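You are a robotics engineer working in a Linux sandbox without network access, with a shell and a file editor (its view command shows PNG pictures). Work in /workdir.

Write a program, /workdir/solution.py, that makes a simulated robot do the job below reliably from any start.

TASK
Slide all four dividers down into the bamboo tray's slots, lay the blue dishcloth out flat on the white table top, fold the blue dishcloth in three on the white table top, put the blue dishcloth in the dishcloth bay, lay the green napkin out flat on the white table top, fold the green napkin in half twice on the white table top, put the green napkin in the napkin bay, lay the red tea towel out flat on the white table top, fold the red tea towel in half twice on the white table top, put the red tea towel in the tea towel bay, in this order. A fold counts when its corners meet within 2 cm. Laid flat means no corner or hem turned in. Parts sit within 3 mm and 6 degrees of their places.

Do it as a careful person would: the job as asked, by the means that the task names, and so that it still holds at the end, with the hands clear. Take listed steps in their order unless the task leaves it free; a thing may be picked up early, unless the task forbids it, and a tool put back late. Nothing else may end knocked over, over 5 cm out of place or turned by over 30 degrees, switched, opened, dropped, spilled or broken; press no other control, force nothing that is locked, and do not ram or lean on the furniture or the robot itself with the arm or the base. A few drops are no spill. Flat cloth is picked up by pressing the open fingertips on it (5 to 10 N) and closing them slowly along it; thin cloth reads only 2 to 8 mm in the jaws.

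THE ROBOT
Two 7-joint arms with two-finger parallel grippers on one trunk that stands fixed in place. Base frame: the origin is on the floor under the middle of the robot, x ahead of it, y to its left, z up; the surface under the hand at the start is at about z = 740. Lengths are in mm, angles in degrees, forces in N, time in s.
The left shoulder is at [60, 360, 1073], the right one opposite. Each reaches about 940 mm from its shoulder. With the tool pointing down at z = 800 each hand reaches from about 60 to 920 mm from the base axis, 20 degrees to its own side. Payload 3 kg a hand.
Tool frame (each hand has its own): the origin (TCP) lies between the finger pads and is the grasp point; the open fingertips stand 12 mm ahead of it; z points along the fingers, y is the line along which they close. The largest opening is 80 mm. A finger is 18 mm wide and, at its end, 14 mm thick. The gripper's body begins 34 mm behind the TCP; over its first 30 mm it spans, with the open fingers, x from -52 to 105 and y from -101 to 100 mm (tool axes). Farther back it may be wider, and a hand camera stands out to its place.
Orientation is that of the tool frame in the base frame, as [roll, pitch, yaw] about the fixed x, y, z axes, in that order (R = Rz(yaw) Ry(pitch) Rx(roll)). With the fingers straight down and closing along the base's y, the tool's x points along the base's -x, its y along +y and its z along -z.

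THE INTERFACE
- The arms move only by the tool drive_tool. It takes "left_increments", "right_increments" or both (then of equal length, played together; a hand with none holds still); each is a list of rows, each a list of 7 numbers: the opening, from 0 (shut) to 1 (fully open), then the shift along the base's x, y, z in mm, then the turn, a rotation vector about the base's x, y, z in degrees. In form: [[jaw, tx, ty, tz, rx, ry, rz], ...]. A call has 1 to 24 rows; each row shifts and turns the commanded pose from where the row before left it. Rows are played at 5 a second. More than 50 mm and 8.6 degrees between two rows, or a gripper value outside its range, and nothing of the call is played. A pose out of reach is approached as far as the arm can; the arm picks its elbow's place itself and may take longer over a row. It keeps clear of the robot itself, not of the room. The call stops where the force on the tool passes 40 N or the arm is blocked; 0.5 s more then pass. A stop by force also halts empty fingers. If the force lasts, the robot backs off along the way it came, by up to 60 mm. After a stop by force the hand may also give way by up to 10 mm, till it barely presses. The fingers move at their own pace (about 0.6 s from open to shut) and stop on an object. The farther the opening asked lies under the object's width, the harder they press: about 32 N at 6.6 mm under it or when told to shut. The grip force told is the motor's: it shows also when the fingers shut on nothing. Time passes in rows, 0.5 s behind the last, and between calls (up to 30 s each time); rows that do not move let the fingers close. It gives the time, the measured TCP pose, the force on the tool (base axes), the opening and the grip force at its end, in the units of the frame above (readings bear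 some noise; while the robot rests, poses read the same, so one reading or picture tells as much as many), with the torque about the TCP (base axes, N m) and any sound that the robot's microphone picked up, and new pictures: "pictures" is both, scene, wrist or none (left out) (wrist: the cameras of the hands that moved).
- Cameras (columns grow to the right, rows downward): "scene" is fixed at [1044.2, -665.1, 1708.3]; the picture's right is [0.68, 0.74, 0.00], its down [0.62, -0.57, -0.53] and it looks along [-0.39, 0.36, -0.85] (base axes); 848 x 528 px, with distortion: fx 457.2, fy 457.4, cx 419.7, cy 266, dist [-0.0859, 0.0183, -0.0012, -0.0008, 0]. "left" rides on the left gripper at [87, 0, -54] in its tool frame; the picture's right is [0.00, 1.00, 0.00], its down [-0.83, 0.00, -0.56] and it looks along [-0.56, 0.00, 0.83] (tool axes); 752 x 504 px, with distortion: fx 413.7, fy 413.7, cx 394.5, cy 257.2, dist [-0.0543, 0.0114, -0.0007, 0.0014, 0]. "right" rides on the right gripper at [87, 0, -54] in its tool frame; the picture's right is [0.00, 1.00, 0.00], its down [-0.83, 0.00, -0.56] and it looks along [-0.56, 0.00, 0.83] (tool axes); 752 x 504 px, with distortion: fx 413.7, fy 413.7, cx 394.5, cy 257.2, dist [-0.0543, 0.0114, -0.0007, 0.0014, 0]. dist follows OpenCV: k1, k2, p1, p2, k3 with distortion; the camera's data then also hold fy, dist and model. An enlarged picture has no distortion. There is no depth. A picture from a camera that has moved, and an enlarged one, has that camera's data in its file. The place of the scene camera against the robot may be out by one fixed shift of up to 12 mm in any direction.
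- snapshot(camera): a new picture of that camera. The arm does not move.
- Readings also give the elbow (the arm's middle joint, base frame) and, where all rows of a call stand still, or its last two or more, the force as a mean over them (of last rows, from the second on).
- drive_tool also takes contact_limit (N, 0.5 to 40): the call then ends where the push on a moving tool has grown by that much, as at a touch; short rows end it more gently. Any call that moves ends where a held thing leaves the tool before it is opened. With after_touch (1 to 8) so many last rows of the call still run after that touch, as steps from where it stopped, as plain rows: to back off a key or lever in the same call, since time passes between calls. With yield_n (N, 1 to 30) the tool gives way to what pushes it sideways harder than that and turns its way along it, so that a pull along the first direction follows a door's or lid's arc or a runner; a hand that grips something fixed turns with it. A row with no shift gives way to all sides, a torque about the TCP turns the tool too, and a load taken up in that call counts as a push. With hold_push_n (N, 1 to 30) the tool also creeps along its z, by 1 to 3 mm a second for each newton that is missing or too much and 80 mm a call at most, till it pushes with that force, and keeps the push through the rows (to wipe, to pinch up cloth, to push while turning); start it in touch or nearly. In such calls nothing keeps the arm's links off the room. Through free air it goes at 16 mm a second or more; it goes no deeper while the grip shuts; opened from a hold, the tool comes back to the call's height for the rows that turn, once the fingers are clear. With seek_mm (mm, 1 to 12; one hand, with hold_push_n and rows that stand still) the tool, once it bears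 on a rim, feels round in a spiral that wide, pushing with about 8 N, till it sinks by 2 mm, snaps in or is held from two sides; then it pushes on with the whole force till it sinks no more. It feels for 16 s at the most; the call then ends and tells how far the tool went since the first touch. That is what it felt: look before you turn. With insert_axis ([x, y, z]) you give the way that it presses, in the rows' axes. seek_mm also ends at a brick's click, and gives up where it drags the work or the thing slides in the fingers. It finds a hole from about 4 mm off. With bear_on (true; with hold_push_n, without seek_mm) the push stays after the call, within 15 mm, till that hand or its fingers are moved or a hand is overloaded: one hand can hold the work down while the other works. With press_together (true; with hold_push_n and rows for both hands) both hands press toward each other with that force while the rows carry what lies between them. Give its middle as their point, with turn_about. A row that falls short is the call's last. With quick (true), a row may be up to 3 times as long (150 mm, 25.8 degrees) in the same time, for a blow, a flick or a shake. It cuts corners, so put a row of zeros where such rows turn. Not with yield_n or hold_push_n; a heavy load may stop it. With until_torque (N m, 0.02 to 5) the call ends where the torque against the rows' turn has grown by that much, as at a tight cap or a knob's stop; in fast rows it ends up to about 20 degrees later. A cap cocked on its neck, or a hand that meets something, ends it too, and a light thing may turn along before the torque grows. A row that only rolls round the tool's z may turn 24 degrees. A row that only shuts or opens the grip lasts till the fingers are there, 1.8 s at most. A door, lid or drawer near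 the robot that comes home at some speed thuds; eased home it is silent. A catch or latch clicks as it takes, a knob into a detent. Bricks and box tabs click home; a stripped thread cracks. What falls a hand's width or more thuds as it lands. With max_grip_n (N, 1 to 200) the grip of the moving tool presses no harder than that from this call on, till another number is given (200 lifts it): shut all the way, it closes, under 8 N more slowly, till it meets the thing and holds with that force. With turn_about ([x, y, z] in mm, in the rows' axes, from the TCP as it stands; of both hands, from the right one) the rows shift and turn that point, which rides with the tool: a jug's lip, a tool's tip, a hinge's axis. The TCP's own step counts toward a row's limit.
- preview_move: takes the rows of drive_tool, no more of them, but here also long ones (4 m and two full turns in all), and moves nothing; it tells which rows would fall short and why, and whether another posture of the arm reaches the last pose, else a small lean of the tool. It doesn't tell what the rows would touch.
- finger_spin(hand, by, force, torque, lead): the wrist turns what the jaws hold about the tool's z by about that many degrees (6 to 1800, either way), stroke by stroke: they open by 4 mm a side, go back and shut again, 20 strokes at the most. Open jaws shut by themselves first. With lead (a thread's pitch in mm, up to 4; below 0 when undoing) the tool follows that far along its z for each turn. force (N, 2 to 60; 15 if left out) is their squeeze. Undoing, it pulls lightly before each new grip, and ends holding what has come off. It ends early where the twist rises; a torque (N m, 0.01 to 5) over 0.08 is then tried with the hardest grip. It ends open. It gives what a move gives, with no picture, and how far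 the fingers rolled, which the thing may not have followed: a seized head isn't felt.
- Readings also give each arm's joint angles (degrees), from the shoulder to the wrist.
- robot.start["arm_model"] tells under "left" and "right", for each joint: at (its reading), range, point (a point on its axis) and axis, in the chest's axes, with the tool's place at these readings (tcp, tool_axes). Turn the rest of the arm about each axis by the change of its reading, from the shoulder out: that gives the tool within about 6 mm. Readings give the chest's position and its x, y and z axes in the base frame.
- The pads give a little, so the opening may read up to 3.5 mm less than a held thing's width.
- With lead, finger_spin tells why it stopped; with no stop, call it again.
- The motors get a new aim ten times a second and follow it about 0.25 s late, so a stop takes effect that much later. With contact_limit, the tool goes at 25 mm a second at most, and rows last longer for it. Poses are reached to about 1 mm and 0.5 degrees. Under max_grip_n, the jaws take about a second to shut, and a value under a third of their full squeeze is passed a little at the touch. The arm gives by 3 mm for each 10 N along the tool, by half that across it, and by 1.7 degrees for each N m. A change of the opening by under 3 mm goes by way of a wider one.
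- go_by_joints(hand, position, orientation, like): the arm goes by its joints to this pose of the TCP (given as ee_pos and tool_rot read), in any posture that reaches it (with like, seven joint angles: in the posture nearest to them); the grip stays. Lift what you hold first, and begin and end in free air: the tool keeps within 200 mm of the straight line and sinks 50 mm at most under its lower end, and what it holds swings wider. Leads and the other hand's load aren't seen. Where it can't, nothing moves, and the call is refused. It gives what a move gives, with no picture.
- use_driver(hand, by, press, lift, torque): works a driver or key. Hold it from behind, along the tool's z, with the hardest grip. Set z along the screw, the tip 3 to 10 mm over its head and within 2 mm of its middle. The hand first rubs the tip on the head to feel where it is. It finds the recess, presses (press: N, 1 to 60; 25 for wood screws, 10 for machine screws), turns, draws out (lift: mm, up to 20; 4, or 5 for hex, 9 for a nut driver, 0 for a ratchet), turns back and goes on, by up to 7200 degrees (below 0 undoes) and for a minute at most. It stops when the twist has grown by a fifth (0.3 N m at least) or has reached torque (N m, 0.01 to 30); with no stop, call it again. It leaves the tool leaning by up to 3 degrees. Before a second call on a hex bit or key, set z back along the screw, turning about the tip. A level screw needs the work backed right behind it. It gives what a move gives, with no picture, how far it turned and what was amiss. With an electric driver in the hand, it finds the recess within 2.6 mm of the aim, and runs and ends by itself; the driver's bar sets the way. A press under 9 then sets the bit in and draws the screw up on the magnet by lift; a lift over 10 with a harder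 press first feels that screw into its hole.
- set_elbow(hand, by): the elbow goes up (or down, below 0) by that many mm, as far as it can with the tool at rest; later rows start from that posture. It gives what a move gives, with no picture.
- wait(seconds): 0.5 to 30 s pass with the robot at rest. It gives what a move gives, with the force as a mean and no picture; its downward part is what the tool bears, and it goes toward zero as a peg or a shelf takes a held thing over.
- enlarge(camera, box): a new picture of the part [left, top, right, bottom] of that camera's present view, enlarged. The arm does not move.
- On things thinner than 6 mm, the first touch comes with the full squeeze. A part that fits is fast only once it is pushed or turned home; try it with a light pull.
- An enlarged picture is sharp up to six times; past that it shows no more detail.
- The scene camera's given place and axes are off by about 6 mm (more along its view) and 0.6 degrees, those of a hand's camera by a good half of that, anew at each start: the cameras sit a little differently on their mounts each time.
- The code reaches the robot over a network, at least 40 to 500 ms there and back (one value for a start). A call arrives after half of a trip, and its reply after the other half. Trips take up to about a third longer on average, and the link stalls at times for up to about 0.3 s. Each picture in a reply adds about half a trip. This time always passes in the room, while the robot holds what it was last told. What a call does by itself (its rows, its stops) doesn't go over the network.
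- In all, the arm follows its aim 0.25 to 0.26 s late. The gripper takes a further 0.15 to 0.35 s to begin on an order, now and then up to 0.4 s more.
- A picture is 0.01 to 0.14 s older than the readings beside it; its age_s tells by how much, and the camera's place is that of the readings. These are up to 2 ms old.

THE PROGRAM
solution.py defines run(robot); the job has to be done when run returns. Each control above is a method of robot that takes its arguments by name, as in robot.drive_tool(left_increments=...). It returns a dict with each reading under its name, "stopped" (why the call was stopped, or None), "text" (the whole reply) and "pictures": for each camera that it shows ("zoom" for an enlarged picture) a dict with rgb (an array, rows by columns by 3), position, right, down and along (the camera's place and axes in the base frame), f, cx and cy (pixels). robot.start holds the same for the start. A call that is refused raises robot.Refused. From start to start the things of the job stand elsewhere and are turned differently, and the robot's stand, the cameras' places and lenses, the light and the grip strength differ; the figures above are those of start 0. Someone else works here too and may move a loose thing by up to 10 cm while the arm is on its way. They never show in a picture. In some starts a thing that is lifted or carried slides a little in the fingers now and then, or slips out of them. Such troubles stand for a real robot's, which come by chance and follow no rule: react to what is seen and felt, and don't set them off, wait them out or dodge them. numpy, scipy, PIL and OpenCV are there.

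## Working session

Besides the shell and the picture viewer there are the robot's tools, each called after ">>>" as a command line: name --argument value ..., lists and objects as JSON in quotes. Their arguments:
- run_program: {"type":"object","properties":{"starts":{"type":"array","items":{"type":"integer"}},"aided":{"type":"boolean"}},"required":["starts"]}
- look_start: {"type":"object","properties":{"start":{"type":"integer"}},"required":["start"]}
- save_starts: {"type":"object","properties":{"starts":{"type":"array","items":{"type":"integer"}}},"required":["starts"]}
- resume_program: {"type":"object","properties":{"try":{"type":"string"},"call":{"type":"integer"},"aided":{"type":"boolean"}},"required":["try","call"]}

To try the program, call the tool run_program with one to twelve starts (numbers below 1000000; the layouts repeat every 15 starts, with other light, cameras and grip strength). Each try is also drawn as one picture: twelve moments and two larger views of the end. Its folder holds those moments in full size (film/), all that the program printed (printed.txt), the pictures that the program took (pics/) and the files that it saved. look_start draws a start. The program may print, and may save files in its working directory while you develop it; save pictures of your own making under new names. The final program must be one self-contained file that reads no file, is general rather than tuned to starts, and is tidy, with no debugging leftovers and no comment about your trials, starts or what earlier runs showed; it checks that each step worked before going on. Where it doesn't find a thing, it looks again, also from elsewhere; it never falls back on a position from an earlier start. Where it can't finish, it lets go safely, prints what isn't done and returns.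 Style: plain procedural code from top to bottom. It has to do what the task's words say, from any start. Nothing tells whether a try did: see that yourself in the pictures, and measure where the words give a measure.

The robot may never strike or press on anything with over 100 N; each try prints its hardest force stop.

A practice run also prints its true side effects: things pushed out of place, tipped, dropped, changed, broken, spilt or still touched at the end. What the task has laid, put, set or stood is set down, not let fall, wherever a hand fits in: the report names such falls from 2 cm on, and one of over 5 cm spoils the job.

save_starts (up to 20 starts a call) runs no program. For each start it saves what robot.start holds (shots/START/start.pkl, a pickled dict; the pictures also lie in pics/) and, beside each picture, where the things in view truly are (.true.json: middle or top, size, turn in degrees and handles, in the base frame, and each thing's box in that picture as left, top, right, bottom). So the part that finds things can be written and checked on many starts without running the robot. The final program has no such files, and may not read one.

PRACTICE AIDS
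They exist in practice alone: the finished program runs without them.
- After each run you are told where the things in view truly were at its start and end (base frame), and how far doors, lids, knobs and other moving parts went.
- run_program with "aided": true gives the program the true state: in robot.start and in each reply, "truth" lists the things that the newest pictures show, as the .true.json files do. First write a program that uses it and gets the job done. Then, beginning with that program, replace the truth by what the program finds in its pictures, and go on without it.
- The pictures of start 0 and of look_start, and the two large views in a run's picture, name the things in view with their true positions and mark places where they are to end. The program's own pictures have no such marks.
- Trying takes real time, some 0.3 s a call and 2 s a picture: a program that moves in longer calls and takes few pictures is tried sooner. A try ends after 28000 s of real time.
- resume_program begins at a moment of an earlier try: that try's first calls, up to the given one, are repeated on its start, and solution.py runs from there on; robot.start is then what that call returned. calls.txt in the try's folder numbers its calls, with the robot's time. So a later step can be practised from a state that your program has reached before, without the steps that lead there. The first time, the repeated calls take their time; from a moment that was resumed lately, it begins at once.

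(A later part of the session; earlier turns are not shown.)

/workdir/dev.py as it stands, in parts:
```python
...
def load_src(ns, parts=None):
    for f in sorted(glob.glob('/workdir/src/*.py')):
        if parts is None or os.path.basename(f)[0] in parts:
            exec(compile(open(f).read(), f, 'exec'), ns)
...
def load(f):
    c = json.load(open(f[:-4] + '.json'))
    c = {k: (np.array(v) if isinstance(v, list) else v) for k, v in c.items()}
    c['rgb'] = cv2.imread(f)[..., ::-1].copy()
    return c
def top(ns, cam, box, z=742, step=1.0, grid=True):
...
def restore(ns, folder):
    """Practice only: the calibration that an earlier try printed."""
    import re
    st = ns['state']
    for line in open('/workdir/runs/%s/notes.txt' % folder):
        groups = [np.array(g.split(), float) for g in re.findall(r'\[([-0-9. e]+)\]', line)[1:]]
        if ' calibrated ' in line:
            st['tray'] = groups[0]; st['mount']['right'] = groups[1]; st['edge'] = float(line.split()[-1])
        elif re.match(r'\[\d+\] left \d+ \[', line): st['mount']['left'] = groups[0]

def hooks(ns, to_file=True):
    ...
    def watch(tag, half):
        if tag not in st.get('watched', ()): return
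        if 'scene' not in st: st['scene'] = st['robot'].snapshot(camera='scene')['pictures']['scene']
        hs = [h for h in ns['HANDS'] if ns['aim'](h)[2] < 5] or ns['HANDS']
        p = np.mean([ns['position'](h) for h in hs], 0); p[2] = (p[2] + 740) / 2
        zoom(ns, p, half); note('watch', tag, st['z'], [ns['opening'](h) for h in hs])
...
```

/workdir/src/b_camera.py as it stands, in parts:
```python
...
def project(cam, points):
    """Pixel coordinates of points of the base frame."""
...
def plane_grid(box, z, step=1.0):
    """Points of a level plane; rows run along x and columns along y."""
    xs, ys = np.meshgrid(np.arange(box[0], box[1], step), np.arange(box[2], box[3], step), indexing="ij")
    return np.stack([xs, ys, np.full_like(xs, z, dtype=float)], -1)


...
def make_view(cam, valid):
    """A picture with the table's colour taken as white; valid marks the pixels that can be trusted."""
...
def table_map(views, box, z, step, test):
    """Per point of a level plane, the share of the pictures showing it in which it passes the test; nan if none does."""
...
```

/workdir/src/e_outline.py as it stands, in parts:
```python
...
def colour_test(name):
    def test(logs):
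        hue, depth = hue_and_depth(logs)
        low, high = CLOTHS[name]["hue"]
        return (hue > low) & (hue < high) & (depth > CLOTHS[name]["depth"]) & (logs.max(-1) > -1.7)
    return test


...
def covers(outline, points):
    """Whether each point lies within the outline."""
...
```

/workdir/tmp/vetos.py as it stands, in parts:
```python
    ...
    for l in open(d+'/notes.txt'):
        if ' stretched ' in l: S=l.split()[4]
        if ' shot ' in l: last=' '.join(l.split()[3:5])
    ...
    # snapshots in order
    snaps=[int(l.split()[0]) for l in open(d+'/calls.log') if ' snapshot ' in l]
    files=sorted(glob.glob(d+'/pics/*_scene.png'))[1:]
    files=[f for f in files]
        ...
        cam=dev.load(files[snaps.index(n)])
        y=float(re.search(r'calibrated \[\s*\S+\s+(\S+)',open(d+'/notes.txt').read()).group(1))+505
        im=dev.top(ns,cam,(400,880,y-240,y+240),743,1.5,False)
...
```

View /workdir/tmp/m.png

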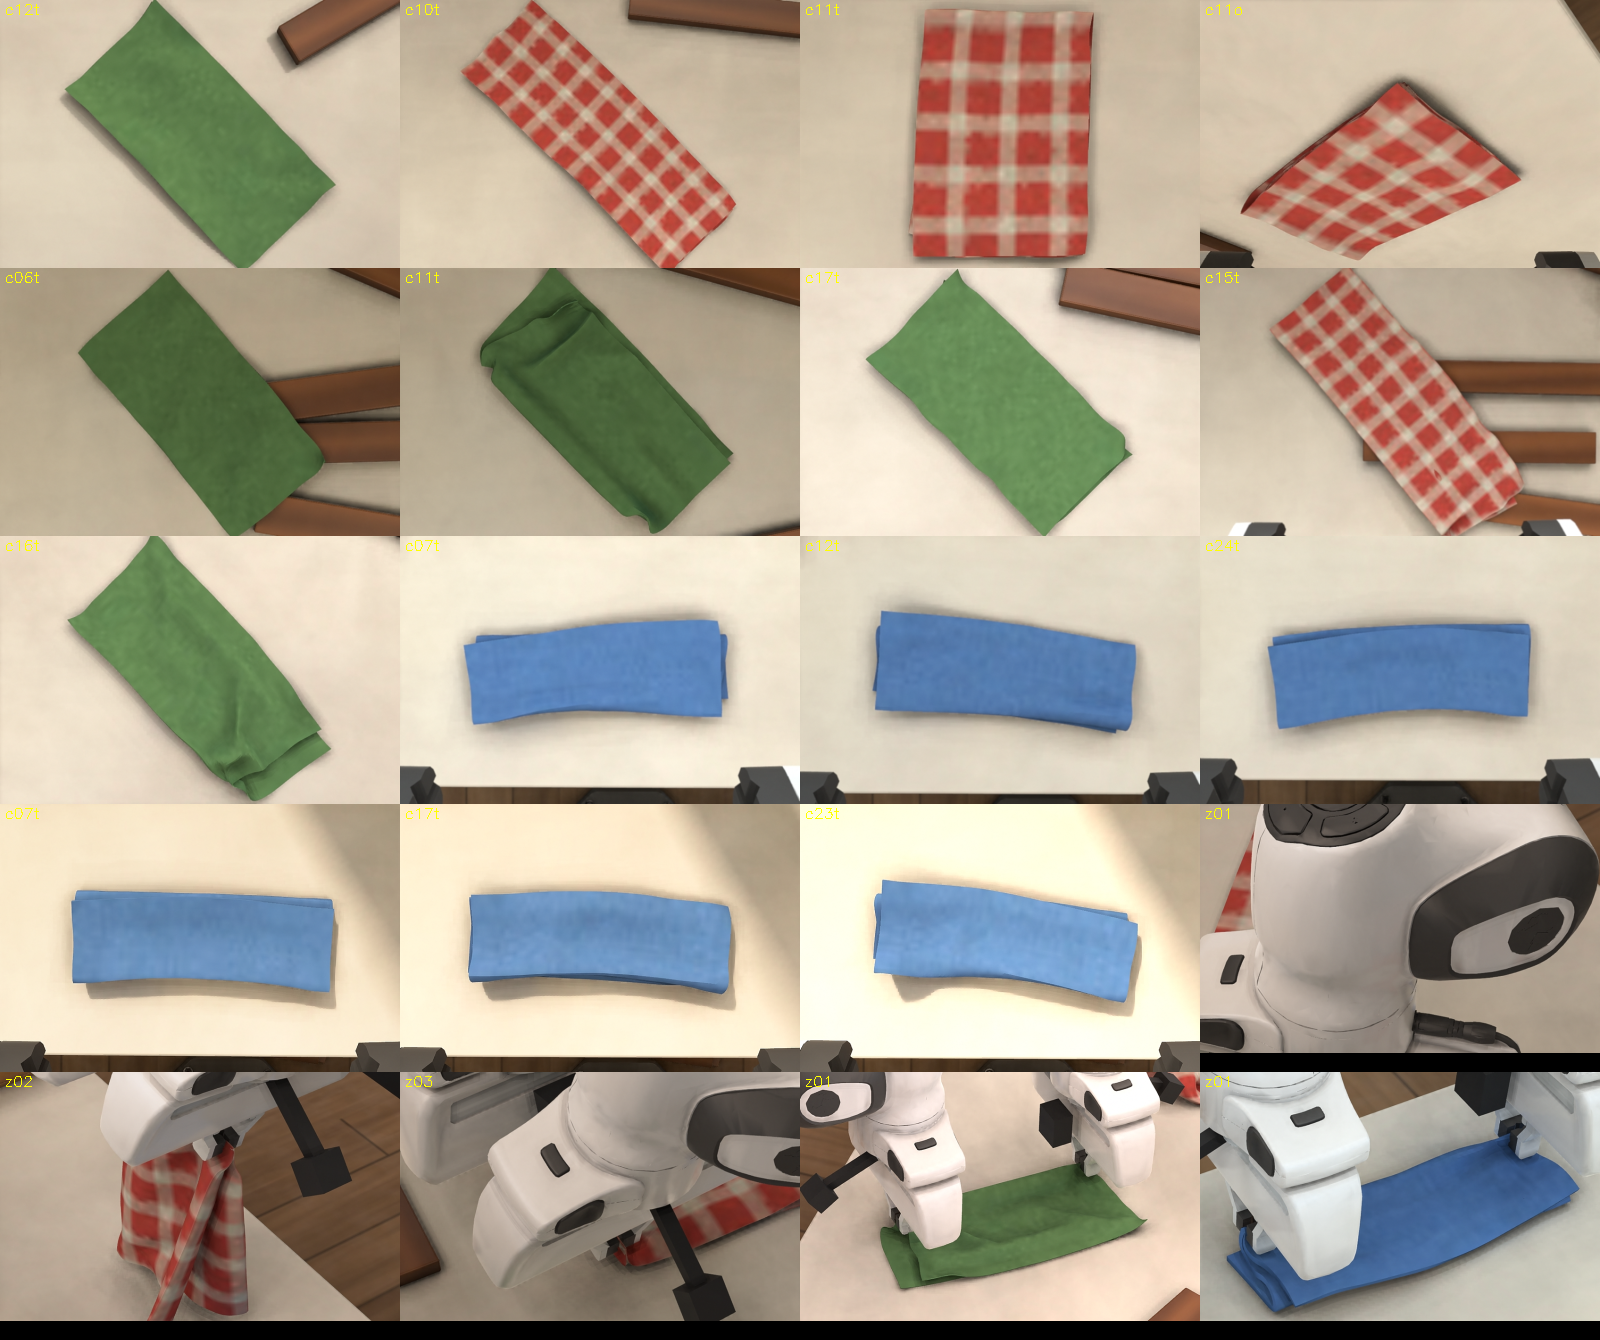

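```bash
cd /workdir && cat > tmp/vetos2.py <<'E'
import sys,glob,re,json; sys.path.insert(0,'/workdir')
import dev,cv2,numpy as np
ns={}; dev.load_src(ns); globals().update({k:v for k,v in ns.items() if not k.startswith('__')}); ims=[]
for d in sorted(glob.glob('runs/032_*')+glob.glob('runs/033_*')):
    cov=[]; S=None
    for l in open(d+'/notes.txt'):
        if ' CLOTH ' in l: name=l.split('CLOTH ')[1].strip()
        if ' stretched ' in l: S=float(l.split()[4])
        if ' covered ' in l: cov.append((int(l[1:].split()[0]),float(l.split()[3]),S,name))
    snaps=[int(l.split()[0]) for l in open(d+'/calls.log') if ' snapshot ' in l]
    files=sorted(glob.glob(d+'/pics/*_scene.png'))[1:]
    y=float(re.search(r'calibrated \[\s*\S+\s+(\S+)',open(d+'/notes.txt').read()).group(1))+505; edge=460
    out=[]
    for n,c,span,name in cov:
        cam=dev.load(files[snaps.index(n)])
        length=250 if name[0]!='r' else 370 if span<250 else 260
        cs=[[x,y+yy,740] for x,yy in ((edge,-330),(1000,-330),(1000,330),(edge,330))]
        view=make_view(cam, cv2.fillConvexPoly(np.zeros(cam["rgb"].shape[:2], np.uint8), np.int32(project(cam, cs)), 1) > 0)
        box = (edge + 20, edge + length, y - span / 2 - 50, y + span / 2 + 50)
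        cloth = ndimage.binary_opening(table_map([view], box, TABLE + 3, 4, colour_test(name)) > 0.5)
        points = np.r_[plane_grid(box, TABLE, 4)[cloth], [[edge-20,y+s*span/2,0] for s in (-1,1)]]
        hull = cv2.convexHull(np.float32(points[:, :2]))[:,0]
        c2=covers(hull, plane_grid((edge + 55, edge + length - 80, y - span/2 + 15, y + span/2 - 15), TABLE, 4)).mean()
        out.append('%.2f>%.2f'%(c,c2))
        if abs(c2-c)>0.1 and c2>0.6:
            im=dev.top(ns,cam,(400,880,y-240,y+240),743,1.5,False)
            cv2.putText(im,'%s S%s c%.2f %.2f'%(d[-3:],span,c,c2),(3,310),0,0.5,(0,0,0),2); ims.append(im)
    print(d[-3:],np.round(json.load(open(d+'/pics/000_scene.json'))['position']),' '.join(out))
while len(ims)%5: ims.append(ims[0]*0)
cv2.imwrite('tmp/m.png',np.vstack([np.hstack(ims[i:i+5]) for i in range(0,len(ims),5)]))
E
python3 tmp/vetos2.py; grep -h "stopped in row 19" runs/033_start122/calls.txt | cut -c1-600 | head -3; tail -5 runs/033_start122/calls.txt | cut -c1-400
```

```text
108 [1200.  511. 1541.] 0.32>0.37 0.10>0.10 0.28>0.31 0.97>0.98 1.00>0.99
109 [1184.  442. 1623.] 1.00>1.00 0.00>0.00 0.00>0.00 0.20>0.22 0.00>0.00 0.00>0.00 0.00>0.00 0.00>0.00 0.00>0.00 0.02>0.02 0.00>0.00 1.00>1.00 0.02>0.01
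110 [1405. -353. 1514.] 0.16>0.18 0.18>0.28 1.00>1.00 1.00>1.00 1.00>1.00 1.00>1.00
111 [ 979. -568. 1740.] 0.96>0.91 0.00>0.00 0.62>0.65 1.00>1.00 0.00>0.00
112 [1355.  -65. 1632.] 0.98>0.98 1.00>1.00 1.00>1.00 1.00>1.00
113 [1260. -401. 1687.] 0.94>0.99 0.90>0.94 1.00>1.00 0.03>0.03 0.00>0.00 0.07>0.09 0.53>0.55 0.49>0.50 0.20>0.22 0.01>0.03 1.00>1.00
114 [1155.  401. 1676.] 0.51>0.52 0.50>0.51 1.00>1.00 0.30>0.32 0.38>0.39 0.50>0.51 0.54>0.55
115 [1158.  263. 1693.] 1.00>0.98 1.00>1.00 0.54>0.54 0.48>0.49 0.44>0.45 0.82>0.82 0.04>0.08 0.66>0.69 1.00>1.00
116 [ 949.  504. 1713.] 1.00>0.99 1.00>1.00 1.00>1.00 1.00>1.00 1.00>1.00 1.00>1.00 1.00>1.00 1.00>1.00 1.00>0.97
117 [1325.   -9. 1662.] 1.00>1.00 0.25>0.33 0.48>0.50 0.22>0.24 0.31>0.32
118 [ 820. -936. 1437.] 1.00>1.00 0.97>0.96 0.90>0.89 1.00>1.00 0.12>0.17 1.00>1.00
119 [1018.  529. 1618.] 0.00>0.00 0.00>0.00 0.00>0.00 0.00>0.00 0.17>0.23 0.07>0.07 0.00>0.00 0.37>0.37 0.10>0.12 1.00>1.00 0.58>0.61 0.38>0.41 0.08>0.08 0.03>0.03
120 [1071. -870. 1520.] 1.00>1.00 1.00>1.00 1.00>1.00
121 [1041.  544. 1506.] 0.97>0.95 1.00>1.00 1.00>1.00 0.52>0.52 0.45>0.45 0.44>0.56
122 [1389. -173. 1583.] 1.00>1.00
123 [ 192. -768. 1520.] 0.26>0.95 0.67>1.00 0.36>0.73 0.11>0.57 0.17>0.69
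124 [ 852. -888. 1497.] 0.14>0.15 1.00>1.00 1.00>1.00
125 [ 884.  470. 1737.] 0.33>0.34 0.14>0.20 0.83>0.82 0.35>0.35 0.93>0.92
126 [1133.  811. 1819.] 0.20>0.20 0.11>0.11 0.16>0.16 1.00>0.97 1.00>0.98 0.97>0.95
127 [ 974. -618. 1742.] 1.00>1.00
128 [ 1077. -1444.  2069.] 0.99>0.98 1.00>1.00 1.00>0.99 0.80>0.78 1.00>1.00
129 [1178. -623. 1626.] 1.00>1.00 1.00>1.00 0.70>0.78 0.99>0.99 0.97>0.98 0.87>0.88
130 [1279. -490. 1576.] 1.00>1.00 0.79>0.78 0.00>0.00 0.56>0.56 0.98>0.97 1.00>1.00
131 [1223. -595. 1634.] 1.00>1.00 1.00>1.00 1.00>1.00 1.00>1.00
90 214.5 s drive_tool
91 219.4 s drive_tool
92 224.0 s drive_tool
93 227.9 s drive_tool
94 232.7 s drive_tool
```

View /workdir/tmp/m.png

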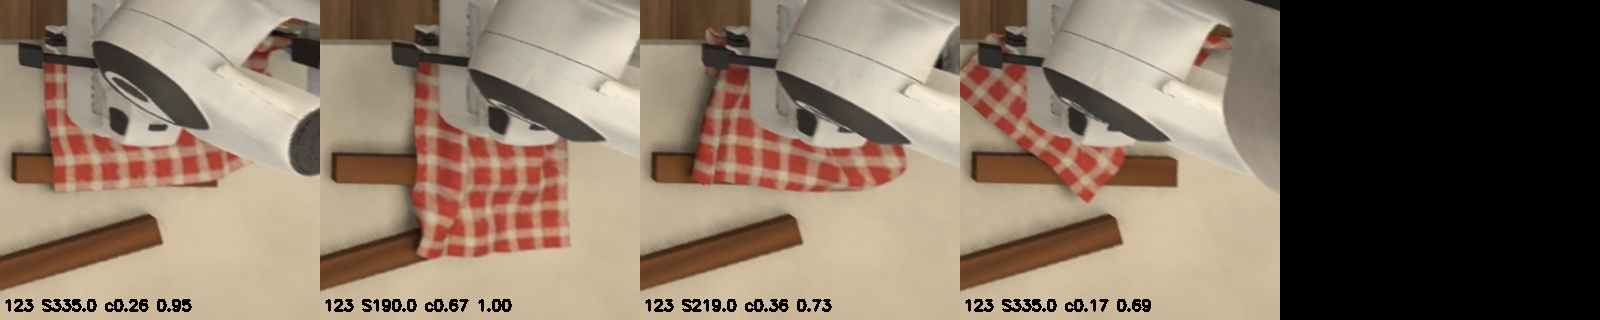

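```bash
cd /workdir && wc -l src/*.py dev.py && cat src/f_handling.py
```

```text
   187 src/a_motion.py
   117 src/b_camera.py
   240 src/c_wood.py
   380 src/d_dividers.py
   138 src/e_outline.py
   201 src/f_handling.py
   340 src/g_flatten.py
   209 src/h_folding.py
    35 src/i_run.py
   173 dev.py
  2020 total


# ---------------------------------------------------------------- handling cloth

SIDE = {"left": 1, "right": -1}
OTHER = {"left": "right", "right": "left"}


def work_place(x, y=0.0):
    """A point of the table, with y counted from the line beside the tray on which the cloths are worked."""
    return np.array([x, np.clip(state["home"][1] + 505, -60, 60) + y, TABLE])


def reaching(hand, p, R):
    """The orientation R, leaning out no more than it must for the hand to reach p."""
    axis = heading(bearing(np.asarray(p) - SHOULDER[hand]) - 90)
    leans = np.arange(0, 71, 2.0)
    margins = [reach_margin(hand, p, turn(axis, lean) @ R) for lean in leans]
    return turn(axis, leans[np.argmax(np.minimum(margins, 8))]) @ R


def carry(hand, p, R, **pace):
    return way(hand, p, reaching(hand, p, R), **pace)


def has_cloth(hand):
    return aim(hand)[2] < 0.1 and 0.8 < opening(hand) < 40


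def both_hold():
    return all(map(has_cloth, HANDS))


def see_cloth(name, near, height):
    """Look down on a cloth till all of it shows. Gives its outline, and where the picture cuts that off."""
    for _ in range(3):
        hand = "left" if near[1] > 0 else "right"
        back = 0 if inside_tray(near) else 0.15 * height
        view = look(hand, near - [back, 0, 0], height, -180 * SIDE[hand], park(OTHER[hand]))
        outline, cut = outline_of(view, name)
        if outline is None or not cut.any():
            break
        near, height = at((outline.min(0) + outline.max(0)) / 2, TABLE), height + 40
    return outline, cut


def find_cloth(name, near, height=480):
    """As see_cloth, but a cloth that isn't there is sought all over the table. The outline is None if it is nowhere."""
    outline, cut = see_cloth(name, near, height)
    for place in (work_place(680, 300), work_place(680, -100), at(state["tray"], TABLE), work_place(900, 100)):
        if outline is None:
            outline, cut = see_cloth(name, place, 540)
    return outline, cut


def over(spot, R, height=0.0):
    """Where the TCP is when the fingertips' lowest edge stands this high over cloth at the spot."""
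    edge = FINGERTIP * R[:, 2] - 9 * R[:, 0] * np.clip(R[2, 0] * 8, -1, 1)
    return at(spot, TABLE + 3 + height) - edge


def leaning(hand, spot, yaw, lean=0.0, most=24):
    """The orientation for a pinch, leaning only so that both fingertips stay level; None where the spot is out of reach."""
    for change in sorted(range(-50, 19, 2), key=abs):
        R = tool(yaw, lean + change, yaw)
        if -most <= lean + change <= 23 and reach_margin(hand, over(spot, R, 28), R) > 2:
            return R
    return None


def press_on(poses, gaps, force):
    """Set the fingertips down on the cloth; poses gives each hand's spot and orientation. Gives whether they got there."""
    def above(height, **pace):
        return both(*[way(hand, over(spot, R, height), R, **pace) for hand, (spot, R) in poses.items()])

    for hand in poses:
        unwind(hand)
    go(both(*[carry(hand, over(spot, R, 80), R, jaw=gaps[hand], speed=450) for hand, (spot, R) in poses.items()],
            *[park(hand) for hand in HANDS if hand not in poses and not has_cloth(hand)]))
    if any(inside_tray(spot, 40) for spot, _ in poses.values()):
        go(above(9, speed=25), contact_limit=4)
    else:
        go(above(28, speed=140), above(6, speed=60))
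    if any(np.linalg.norm((position(hand) - over(spot, R))[:2]) > 10 for hand, (spot, R) in poses.items()):
        note("press_on missed", [position(hand) - over(spot, R) for hand, (spot, R) in poses.items()])
        return False
    for _ in range(3):
        go(both(*[way(hand, rows=5) for hand in poses]), hold_push_n=force)
        if all(state["reply"][hand + "_force"][2] > force / 3 for hand in poses):
            break
    return True


def pinch(poses, gaps, force=7):
    """Press the open fingertips on the cloth and close them slowly along it. Gives whether every hand got hold."""
    if press_on(poses, gaps, force):
        for _ in range(3):
            if not go(both(*[way(hand, jaw=0, rows=3) for hand in poses]), hold_push_n=force)["stopped"]:
                break
    note("pinch", {h: (gaps[h], position(h)[2], opening(h)) for h in poses})
    return all(map(has_cloth, poses))


def rise(hands, height=70):
    go(both(*[carry(hand, aim(hand)[0] + height * UP, aim(hand)[1], speed=200) for hand in hands]))


def let_go(hands, gap=60):
    if hands:
        go(both(*[way(hand, jaw=gap) for hand in hands]))
        rise(hands)


def release(hands, outward, gap, sweep=0):
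    """Undo a pinch: the finger on the cloth's side stays where it is while the other one opens toward the bearing.

    The first one then sweeps this far on, to lay down the ridge that was pinched up."""
    shifts = {hand: at(aim(hand)[1][:, 1] * (aim(hand)[1][:, 1] @ heading(outward)), 0) for hand in hands}
    opened = {hand: aim(hand)[0] + shifts[hand] * gap / 2 for hand in hands}
    go(both(*[way(hand, opened[hand], jaw=gap, rows=5) for hand in hands]), both(*[way(hand, rows=2) for hand in hands]),
       *[both(*[way(hand, opened[hand] + s * shifts[hand] + 3 * UP, speed=60) for hand in hands]) for s in (0, sweep) if sweep])
    if state["reply"]["stopped"]:
        go(both(*[way(hand, jaw=gap) for hand in hands]))
    rise(hands, 90)


def set_down_cloth():
    """Bring whatever cloth is still held well over the table, lower it, and let go with both hands."""
    held = [hand for hand in HANDS if has_cloth(hand)]
    if held:
        nearest = min(aim(hand)[0][0] for hand in held)
        if nearest < state["edge"] + 70:
            inward = [state["edge"] + 230 - nearest, 0, 40]
            go(both(*[carry(hand, aim(hand)[0] + inward, aim(hand)[1], speed=150) if hand in held else park(hand) for hand in HANDS]))
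        floor = TABLE + 35 + TRAY_RIM * any(inside_tray(aim(hand)[0], 110) for hand in held)
        go(both(*[carry(hand, at(aim(hand)[0], min(floor, aim(hand)[0][2])), aim(hand)[1], speed=150) for hand in held]))
    let_go(HANDS)


def take_heap(outline, near):
    """Pinch a cloth near a point, well within its outline and clear of the tray's walls. Gives the hand that holds it, or None."""
    points, depths = inner_points(outline)
    walls = distance_to(tray_shape()[1:], state["tray"], points + 30 * UP)
    merit = (np.minimum(depths, 40) - 3 * np.maximum(42 - walls, 0) - 3 * np.maximum(state["edge"] + 45 - points[:, 0], 0)
             - np.linalg.norm(points - near, axis=1) / 6)
    merits = {hand: merit - np.maximum(np.linalg.norm((points - SHOULDER[hand])[:, :2], axis=1) - 700, 0) ** 2 / 1000
              - 100 * (hand == "left") * inside_tray(points, 100) for hand in HANDS}
    hand = max(HANDS, key=lambda h: merits[h].max())
    spot = points[merits[hand].argmax()]
    gap = 70 if walls[merits[hand].argmax()] > 65 else 44
    R = leaning(hand, spot, bearing(spot - SHOULDER[hand]) - 180 * SIDE[hand], most=34)
    if R is not None and pinch({hand: (spot, R)}, {hand: gap}):
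        return hand
    let_go([hand], gap)
    return None


def clear_work_area(names):
    """Move those of these cloths aside that lie where another one is to be spread out."""
    for name, aside in zip(names[::-1], (work_place(670, 430), work_place(880, 350))):
        near = work_place(750, 250)
        for _ in range(3):
            outline, _ = find_cloth(name, near)
            if outline is None or outline[:, 1].min() > work_place(0, 235)[1] - 40 * (outline[:, 0].min() > 790):
                break
            shot("aside " + name, outline)
            near = middle_of(outline)
            hand = take_heap(outline, near)
            if hand:
                R, height = aim(hand)[1], TABLE + 0.75 * CLOTHS[name]["sides"][1]
                goal = aside if hand == "left" else work_place(680, 50)
                go(carry(hand, at(aim(hand)[0], height), R), carry(hand, at(goal, height), R), way(hand, rows=2),
                   carry(hand, at(goal, TABLE + 45), R, speed=150))
                near = at(position(hand), TABLE)
                set_down_cloth()


def hem_leans(axis, span):
    """The yaw and lean of each hand at a hem that runs from the right one to the left one; close together, they lean apart."""
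    room = np.interp(wrap(axis - 90) + 90, [0, 45, 90, 135, 180], [255, 180, 180, 195, 285])
    lean = np.clip((room - span) / 6, 0, 17)
    return {hand: (axis - 90 - 90 * SIDE[hand], lean * (1 - 0.3 * SIDE[hand] * heading(axis)[0])) for hand in HANDS}


def hold(span, middle, height, axis, **pace):
    """The waypoint at which a held hem lies along this axis, this high over the place of its middle."""
    ways = []
    for hand, (yaw, lean) in hem_leans(axis, span).items():
        R = tool(yaw, lean, yaw)
        ways.append(carry(hand, over(middle + SIDE[hand] * span / 2 * heading(axis), R, height), R, **pace))
    return both(*ways)


def swing(span, first, last, **pace):
    """Waypoints that take a held hem in small turns from one (middle, height, axis) to another."""
    count = max(math.ceil(abs(last[2] - first[2]) / 15), 1)
    return [hold(span, *[a + (b - a) * k / count for a, b in zip(first, last)], **pace) for k in range(count + 1)]


def axis_from(right, left):
    return wrap(bearing(left - right) - 90) + 90
```

```bash
cd /workdir && cat src/g_flatten.py
```

```text
# ---------------------------------------------------------------- laying a cloth out flat

def is_flat(name, outline):
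    short, long = CLOTHS[name]["sides"]
    corners = quadrangle_of(outline)
    misfit = min(np.abs(side_lengths(corners) - [a, b, a, b]).max() for a, b in ((short, long), (long, short)))
    astray, missing = departure(outline, corners)
    return (misfit < 14 and astray < 11 and missing < 9 and area_of(outline) > 0.97 * short * long
            and corners[:, 0].min() > state["edge"] and first_fold_grip(name, outline) is not None)


def rate(name, corners, shunned, on_top):
    """Give each corner its worth and the way to pinch it: on its top layer, or else astride all its layers.

    shunned lists the places at which pinches have missed."""
    for corner in corners:
        misses = sum(np.linalg.norm((corner["tip"] - p)[:2]) < 15 for p in shunned)
        single = on_top and corner["angle"] > 65
        corner["worth"] = (corner["rating"] + 0.05) * 0.35 ** misses
        corner["gap"] = CLOTHS[name]["gap"] if single else 60
        corner["depth"] = (corner["gap"] / 2 + 13 if single else 18) + np.clip((88 - corner["angle"]) / 5, 0, 8) + 5 * min(misses, 2)
    return corners


def corners_from(name, outline, cut, origin):
    """The outline's corners and its point farthest from the origin; each tells how far out it lies, from 0 to 1."""
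    corners = corners_of(outline, cut, CLOTHS[name]["leg"])[:8]
    distances = np.linalg.norm((outline - origin)[:, :2], axis=1) * (outline[:, 0] > state["edge"] + 25)
    k = distances.argmax()
    if not cut[k]:
        around = outline.take(range(k - 35, k + 36), 0, mode="wrap").mean(0)
        corners.append({"tip": outline[k], "inward": bearing(around - outline[k]), "angle": 66, "rating": 0.08})
    return [{**corner, "out": np.linalg.norm((corner["tip"] - origin)[:2]) / max(distances[k], 1)} for corner in corners]


def far_corners(outline):
    """The two far corners of a cloth that lies nearly flat, however blunt they are."""
    tips = [outline[np.linalg.norm(outline - corner, axis=1).argmin()] for corner in quadrangle_of(outline)[1:3]]
    return [{"tip": tip, "inward": bearing(middle_of(outline) - tip), "angle": 88, "rating": 0.8, "out": 1.0} for tip in tips]


def corner_pose(hand, corner, toward=None, lean=0):
    """The spot and orientation at which a hand pinches a corner, or None; toward is the yaw that leaves it untwisted."""
    spot = at(corner["tip"] + (corner["depth"] - lean / 3 * (corner["gap"] == 60)) * heading(corner["inward"]), TABLE)
    middle = bearing(spot - SHOULDER[hand]) - 45 * SIDE[hand]
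    toward = middle if toward is None else toward
    wanted = toward + wrap(corner["inward"] - toward)
    yaw = np.clip(wanted, max(middle - 155, -40 * SIDE[hand] - 175), min(middle + 155, -40 * SIDE[hand] + 175))
    R = leaning(hand, spot, yaw, lean * (abs(wrap(yaw - toward)) < 80))
    on_table = spot[0] - abs(heading(yaw)[1]) * (corner["gap"] / 2 + 7) > state["edge"] + 6 and not inside_tray(spot, 60)
    return (spot, R) if R is not None and on_table and abs(yaw - wanted) < 25 else None


def hands_fit(poses):
    """Whether both hands can stand at these spots without meeting."""
    if any(pose is None for pose in poses.values()):
        return False
    chord = at(sum(SIDE[hand] * (spot - 110 * R[:, 2]) for hand, (spot, R) in poses.items()), 0)
    facing = [-SIDE[hand] * unit(chord) @ R for hand, (_, R) in poses.items()]
    bulk = sum(max(55, 130 * abs(y) + 15 * abs(x), 115 * x + 30 * abs(y)) for x, y, _ in facing)
    arms = np.interp(bearing(chord), [0, 45, 90, 135, 180], [228, 111, 111, 168, 261])
    return 3 < bearing(chord) < 177 and np.linalg.norm(chord) > max(bulk, arms) + 18


def like_a_side(name, distance):
    """How well a distance between two corners fits a side of the cloth, from 0 to 1; the long side counts for more."""
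    return max(weight * math.exp(-((distance - side + 8) / 28) ** 2) for side, weight in zip(CLOTHS[name]["sides"], (0.6, 1.0)))


def best_pair(name, corners):
    """The two corners that promise most when taken with both hands, as {hand: (corner, pose)}; empty if none do."""
    best = (0.12, {})
    for (right, left), lean in itertools.product(itertools.permutations(corners, 2), (0, 9, 17)):
        distance, axis = np.linalg.norm(left["tip"] - right["tip"]), axis_from(right["tip"], left["tip"])
        merit = right["worth"] * left["worth"] * (0.2 + like_a_side(name, distance)) * (distance > 185) * (1 - lean / 100)
        if merit > best[0]:
            poses = {"left": corner_pose("left", left, axis - 180, lean), "right": corner_pose("right", right, axis, lean)}
            if hands_fit(poses):
                best = (merit, {"left": (left, poses["left"]), "right": (right, poses["right"])})
    return best[1]


def best_single(corners):
    """The corner that promises most for one hand, as {hand: (corner, pose)}; empty if none does."""
    for corner in sorted(corners, key=lambda c: -c["worth"] * (0.3 + c["out"])):
        for hand in sorted(HANDS, key=lambda h: np.linalg.norm(corner["tip"] - SHOULDER[h])):
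            pose = corner_pose(hand, corner)
            if pose is not None and corner["worth"] > 0.04:
                return {hand: (corner, pose)}
    return {}


def best_partner(name, corners, holder, for_side):
    """The corner that the free hand had best take; for_side weighs one at a side's distance against the farthest one."""
    hand, held = OTHER[holder], at(position(holder), TABLE)

    def merit(corner):
        distance = np.linalg.norm(corner["tip"] - held) + 12
        return corner["worth"] * (for_side * like_a_side(name, distance) + 0.4 * corner["out"] ** 2) * (distance > 150)

    for corner, lean in itertools.product(sorted(corners, key=merit, reverse=True), (0, 9, 17)):
        ends = {hand: corner["tip"], holder: held}
        pose = corner_pose(hand, corner, axis_from(ends["right"], ends["left"]) - 90 - 90 * SIDE[hand], lean)
        if merit(corner) > 0.004 and hands_fit({hand: pose, holder: (held, orientation(holder))}):
            return {hand: (corner, pose)}
    return {}


def pinch_corners(chosen, shunned):
    """Pinch the chosen corners and try the hold. Gives the rating of what each hand holds; a missed place is shunned."""
    gaps = {hand: corner["gap"] for hand, (corner, _) in chosen.items()}
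    pinch({hand: pose for hand, (_, pose) in chosen.items()}, gaps)
    arrived = {hand: np.linalg.norm(position(hand) - spot) < 35 for hand, (_, (spot, _)) in chosen.items()}
    rise(chosen, 30)
    note("held", {hand: (opening(hand), round(math.degrees(math.acos(min(-aim(hand)[1][2, 2], 1))))) for hand in chosen})
    missed = [hand for hand in chosen if not has_cloth(hand)]
    for hand in missed:
        shunned += [chosen[hand][0]["tip"]] * (1 if arrived[hand] else 4)
    let_go(missed, max(gaps.values()))
    return {hand: corner["rating"] for hand, (corner, _) in chosen.items() if hand not in missed}


def take_up(name, outline, cut, shunned, layered, tries):
    """Take a lying cloth by two corners, by one, or anywhere; the choice varies from try to try.

    Gives for each hand that has hold how surely that is a true corner."""
    share = area_of(outline) / np.prod(CLOTHS[name]["sides"])
    doubled = layered and share < 0.65
    corners = far_corners(outline) if share > 0.9 and tries % 2 == 0 < tries else corners_from(name, outline, cut, middle_of(outline))
    rate(name, corners, shunned, doubled or (share > 0.9 and tries % 4 in (0, 3) and tries > 0))
    chosen = (not doubled and (share > 0.9 or tries % 3 != 2) and best_pair(name, corners)) or best_single(corners)
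    shot("take %s %.2f" % (tries, share), outline, corners, [c["tip"] for c, _ in chosen.values()])
    if chosen and not (doubled and tries % 2):
        return {hand: rating * (0.2 if doubled else 1) for hand, rating in pinch_corners(chosen, shunned).items()}
    hand = take_heap(outline, outline[0] if doubled else middle_of(outline))
    return {hand: 0} if hand else {}


def lean_back(hand):
    """The waypoint at which a hand that holds the cloth leaves room for the other one."""
    p, R, _ = aim(hand)
    yaw = yaw_and_swing(hand, R)[0]
    return carry(hand, at(p, TABLE + 38 + 32 * inside_tray(p, 130)), tool(yaw, 20, yaw))


def take_partner(name, holder, trust, on_top, below):
    """Take a second corner of the drawn-out cloth with the free hand; with below, one of those that lie toward the robot."""
    hand, shunned = OTHER[holder], []
    while len(shunned) < 4 and has_cloth(holder):
        spot = position(holder)
        view = look(hand, (590, spot[1] + 270 * SIDE[hand]), 480, -180 * SIDE[hand], lean_back(holder))
        outline, cut = outline_of(view, name)
        if outline is None:
            return
        corners = rate(name, corners_from(name, outline, cut, spot + [3000 * below, 0, 0]), shunned, on_top)
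        corners = [corner for corner in corners if not below or corner["tip"][0] < spot[0] - 90]
        chosen = best_partner(name, corners, holder, 3 if below else min(trust[holder] + 0.2, 1))
        shot("%s %s %.2f" % ("apex" if below else "partner", on_top, trust[holder]), outline, corners, [c["tip"] for c, _ in chosen.values()])
        if not chosen:
            return
        if pinch_corners(chosen, shunned):
            trust[hand] = chosen[hand][0]["rating"] + 0.25
            return


def hang_and_draw(name, hand):
    """Let the cloth hang from one hand, and draw it out over the table so that its other corners show; the hand keeps hold."""
    length, tail = math.hypot(*CLOTHS[name]["sides"]) - 16, -102 * SIDE[hand]
    end, R = work_place(710, SIDE[hand] * (length - 170)), tool(tail)

    def place(back, height, **pace):
        return carry(hand, over(end + back * heading(tail), R, height), R, **pace)

    p, now, _ = aim(hand)
    go(both(carry(hand, at([max(p[0], state["edge"] + 70), p[1]], max(p[2], TABLE + 0.8 * length)), now), park(OTHER[hand])),
       place(length + 50, length + 40, speed=220), way(hand, rows=4))
    if has_cloth(hand):
        go(place(50, 34), place(0, 18, speed=150))


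def stretch(name):
    """Lift the cloth with both hands and pull it straight between them. Gives their distance then, or 0 if one lost hold."""
    short, long = CLOTHS[name]["sides"]
    right, left = aim("right")[0], aim("left")[0]
    span, top = max(np.linalg.norm((left - right)[:2]) - 6, 130), (work_place(700), long + 5, 90)
    rise(HANDS, 70)
    if both_hold():
        go(*swing(span, (at((left + right) / 2, TABLE), 130, axis_from(right, left)), top), hold(span, *top, rows=2))
    if both_hold():
        before = position("left") - position("right")
        more = max(math.hypot(short, long) - 10 - span, 10) / 2
        go(both(*[way(hand, aim(hand)[0] + SIDE[hand] * more * heading(90), speed=25) for hand in HANDS]), contact_limit=2.5)
        span += (position("left") - position("right") - before)[1] - 8
    note("stretched", round(np.linalg.norm((left - right)[:2])), round(span), [opening(h) for h in HANDS], (state["reply"]["stopped"] or "")[:70])
    watch("taut", 150)
    return span * both_hold()


def spread(name, span, hand):
    """Draw the hanging cloth out toward the far side, so that its lower corners show, and let go with one hand."""
    height = min(CLOTHS[name]["sides"][1], 290) - 20
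    go(hold(span, work_place(530), height + 20, 90, speed=200), hold(span, work_place(530), height, 90, rows=2),
       hold(span, work_place(725), 36, 90, speed=200), hold(span, work_place(775), 12, 90, speed=150))
    spread_out = both_hold()
    if spread_out:
        let_go([hand])
    return spread_out


def lay_by_hem(name, span, length):
    """Draw the hanging cloth down on the table, and let its held hem go past the near edge, where that falls open.

    Where too little of the cloth lies on the table to keep it there, it is lifted again. Gives whether it was laid."""
    edge, y = state["edge"], work_place(0)[1]
    end, start = work_place(edge - 20), work_place(min(edge + length + 72, 880))
    go(hold(span, work_place(700), length + 10, 90), hold(span, start, length - 5, 90, speed=150), hold(span, start, length - 5, 90, rows=3),
       hold(span, (start + end) / 2 + [35, 0, 0], length / 2 + 14, 90, speed=state.get("lay speed", 200)),
       hold(span, end + [70, 0, 0], 32, 90, speed=200), hold(span, end, 8, 90, speed=150))
    view = scene_view([work_place(x, y) for x, y in ((edge, -330), (1000, -330), (1000, 330), (edge, 330))])
    box = (edge + 55, edge + length - 80, y - span / 2 + 15, y + span / 2 - 15)
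    covered = ndimage.grey_closing(np.nan_to_num(table_map([view], box, TABLE + 3, 4, colour_test(name)), nan=1), 6)
    note("covered", covered.mean(), both_hold())
    watch("held", 110)
    if both_hold() and covered.mean() > 0.78:
        let_go(HANDS)
        return True
    if both_hold():
        go(hold(span, end, 60, 90), hold(span, work_place(640), length, 90))
    return False


def lay_by_a_side(name, trust, layered):
    """Pass the held cloth from corner to corner till two of one side are held, and lay it down by them.

    Gives the length of the sides that then run away from the robot; None if it was set down anyhow."""
    short, long = CLOTHS[name]["sides"]
    weaker, below = min(trust, key=trust.get), False
    for turns in range(6):
        held = [hand for hand in HANDS if has_cloth(hand)]
        if not held:
            break
        if len(held) == 1:
            if not below:
                hang_and_draw(name, held[0])
            take_partner(name, held[0], trust, short == long if below else layered and turns % 2 == 1, below)
            weaker = OTHER[held[0]] if below else held[0]
        span, below = stretch(name) if both_hold() and trust[weaker] else 0, False
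        if span > math.hypot(short, long) - 65:
            below = spread(name, span, weaker)
            continue
        length = long if span < short - 10 else short
        if 145 < span < long - 6 and lay_by_hem(name, span, length):
            return length
        layered = layered or 0 < span < long
        if both_hold():
            let_go([weaker])
    set_down_cloth()
    return None


def stroking(hand, start, end, yaw, lean):
    """The spot and orientation for a stroke of the shut fingers that keeps the gripper's body off the table, or None."""
    farthest = max(start, end, key=lambda p: np.linalg.norm(p - SHOULDER[hand]))
    body = np.array([(x, side * y, -34) for x, y in ((-32, 100), (32, 100), (105, 30)) for side in (-1, 1)])
    for angle in (yaw, -138 * SIDE[hand], -160 * SIDE[hand]):
        R = reaching(hand, over(farthest, DOWN), tool(angle, lean, angle))
        if (body @ R[2]).min() > -7 and reach_margin(hand, over(farthest, R), R) > 0:
            return start, R
    return None


def draw_smooth(name, outline, length):
    """Press the shut fingers on the far corners and draw the cloth away by them, which rolls out what lies behind."""
    short = CLOTHS[name]["sides"][0]
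    corners, (points, depths) = quadrangle_of(outline), inner_points(outline)
    near_hem = min(bay_place(name)[0], 590) - short / 6 if CLOTHS[name]["thirds"] else state["edge"] + (36 if length == short else 27)
    for lean in (0, 10, 18):
        poses, pulls = {}, {}
        for hand, corner in zip(HANDS, corners[[2, 1]]):
            spot = points[(np.linalg.norm(points - corner + [20, 14 * SIDE[hand], 0], axis=1) + 20 * np.maximum(12 - depths, 0)).argmin()]
            pull = min(np.clip(near_hem + length - corner[0], 20, 200), 850 - spot[0])
            pulls[hand] = np.array([pull, SIDE[hand] * (2 if pull > 30 else 8), 0])
            poses[hand] = stroking(hand, spot, spot + pulls[hand], (lean - 120) * SIDE[hand], lean)
        if hands_fit(poses):
            if press_on(poses, dict.fromkeys(HANDS, 4), 4):
                go(both(*[way(hand, aim(hand)[0] + pulls[hand], speed=60) for hand in HANDS]), hold_push_n=4)
            note("drawn", lean, pulls, state["reply"]["stopped"])
            rise(HANDS)
            return


def wipe_out(outline):
    """Hold a nearly flat cloth down with one hand, and stroke outward with the other where most of it is missing."""
    box = np.array([at(p, outline[0, 2]) for p in cv2.boxPoints(cv2.minAreaRect(np.float32(outline[:, :2])))])
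    rim = np.concatenate([np.linspace(a, b, 25, endpoint=False) for a, b in zip(box, np.roll(box, 1, 0))])
    distances = np.linalg.norm(rim[:, None] - outline, axis=2)
    k = distances.min(1).argmax()
    brink, (points, depths) = outline[distances[k].argmin()], inner_points(outline)
    outward = unit(unit(rim[k] - brink) + 0.5 * unit(at(brink - middle_of(outline), 0)))
    start, end = at(brink - (distances[k].min() + 32) * outward, TABLE), at(rim[k] + 8 * outward, TABLE)
    flaw(brink)
    spots = [p for p in points[depths > 16][::71] if unit(start - p) @ outward > 0.5 and np.linalg.norm(start - p) > 130]
    for spot in sorted(spots, key=lambda p: -unit(start - p) @ outward):
        wiper = "left" if start[1] > spot[1] else "right"
        leans = hem_leans(bearing(SIDE[wiper] * (start - spot)), np.linalg.norm(start - spot))
        poses = {wiper: stroking(wiper, start, end, *leans[wiper]), OTHER[wiper]: stroking(OTHER[wiper], spot, spot, *leans[OTHER[wiper]])}
        if end[0] > state["edge"] + 10 and hands_fit(poses):
            if press_on(poses, dict.fromkeys(HANDS, 4), 3):
                go(both(way(wiper, aim(wiper)[0] + end - start, speed=40), way(OTHER[wiper])), hold_push_n=3)
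            note("wiped", wiper, start, end, spot, state["reply"]["stopped"])
            rise(HANDS)
            return


def lay_out_flat(name, near, layered):
    """Lay a cloth out and smooth it till it lies flat. Gives its outline, or None.

    layered tells that the cloth may lie doubled, corner on corner."""
    length, strokes, tries, shunned = None, 0, 0, []
    for _ in range(60):
        outline, cut = find_cloth(name, near)
        if outline is None or is_flat(name, outline):
            return outline
        near, share = middle_of(outline), area_of(outline) / np.prod(CLOTHS[name]["sides"])
        if length and share > 0.55 and strokes < 1 + (outline[:, 0].min() < state["edge"] + 4):
            shot("draw %.2f" % share, outline)
            draw_smooth(name, outline, length)
            near, strokes = near + [40, 0, 0], strokes + 1
        elif length and share > 0.93 and strokes < 3:
            shot("wipe %.2f" % share, outline)
            wipe_out(outline)
            strokes += 1
        else:
            trust, length = take_up(name, outline, cut, shunned, layered, tries), None
            if trust:
                length = lay_by_a_side(name, trust, layered)
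                near, strokes, tries, shunned, layered = work_place(620), 0, tries + 1, [], not length
    return None
```

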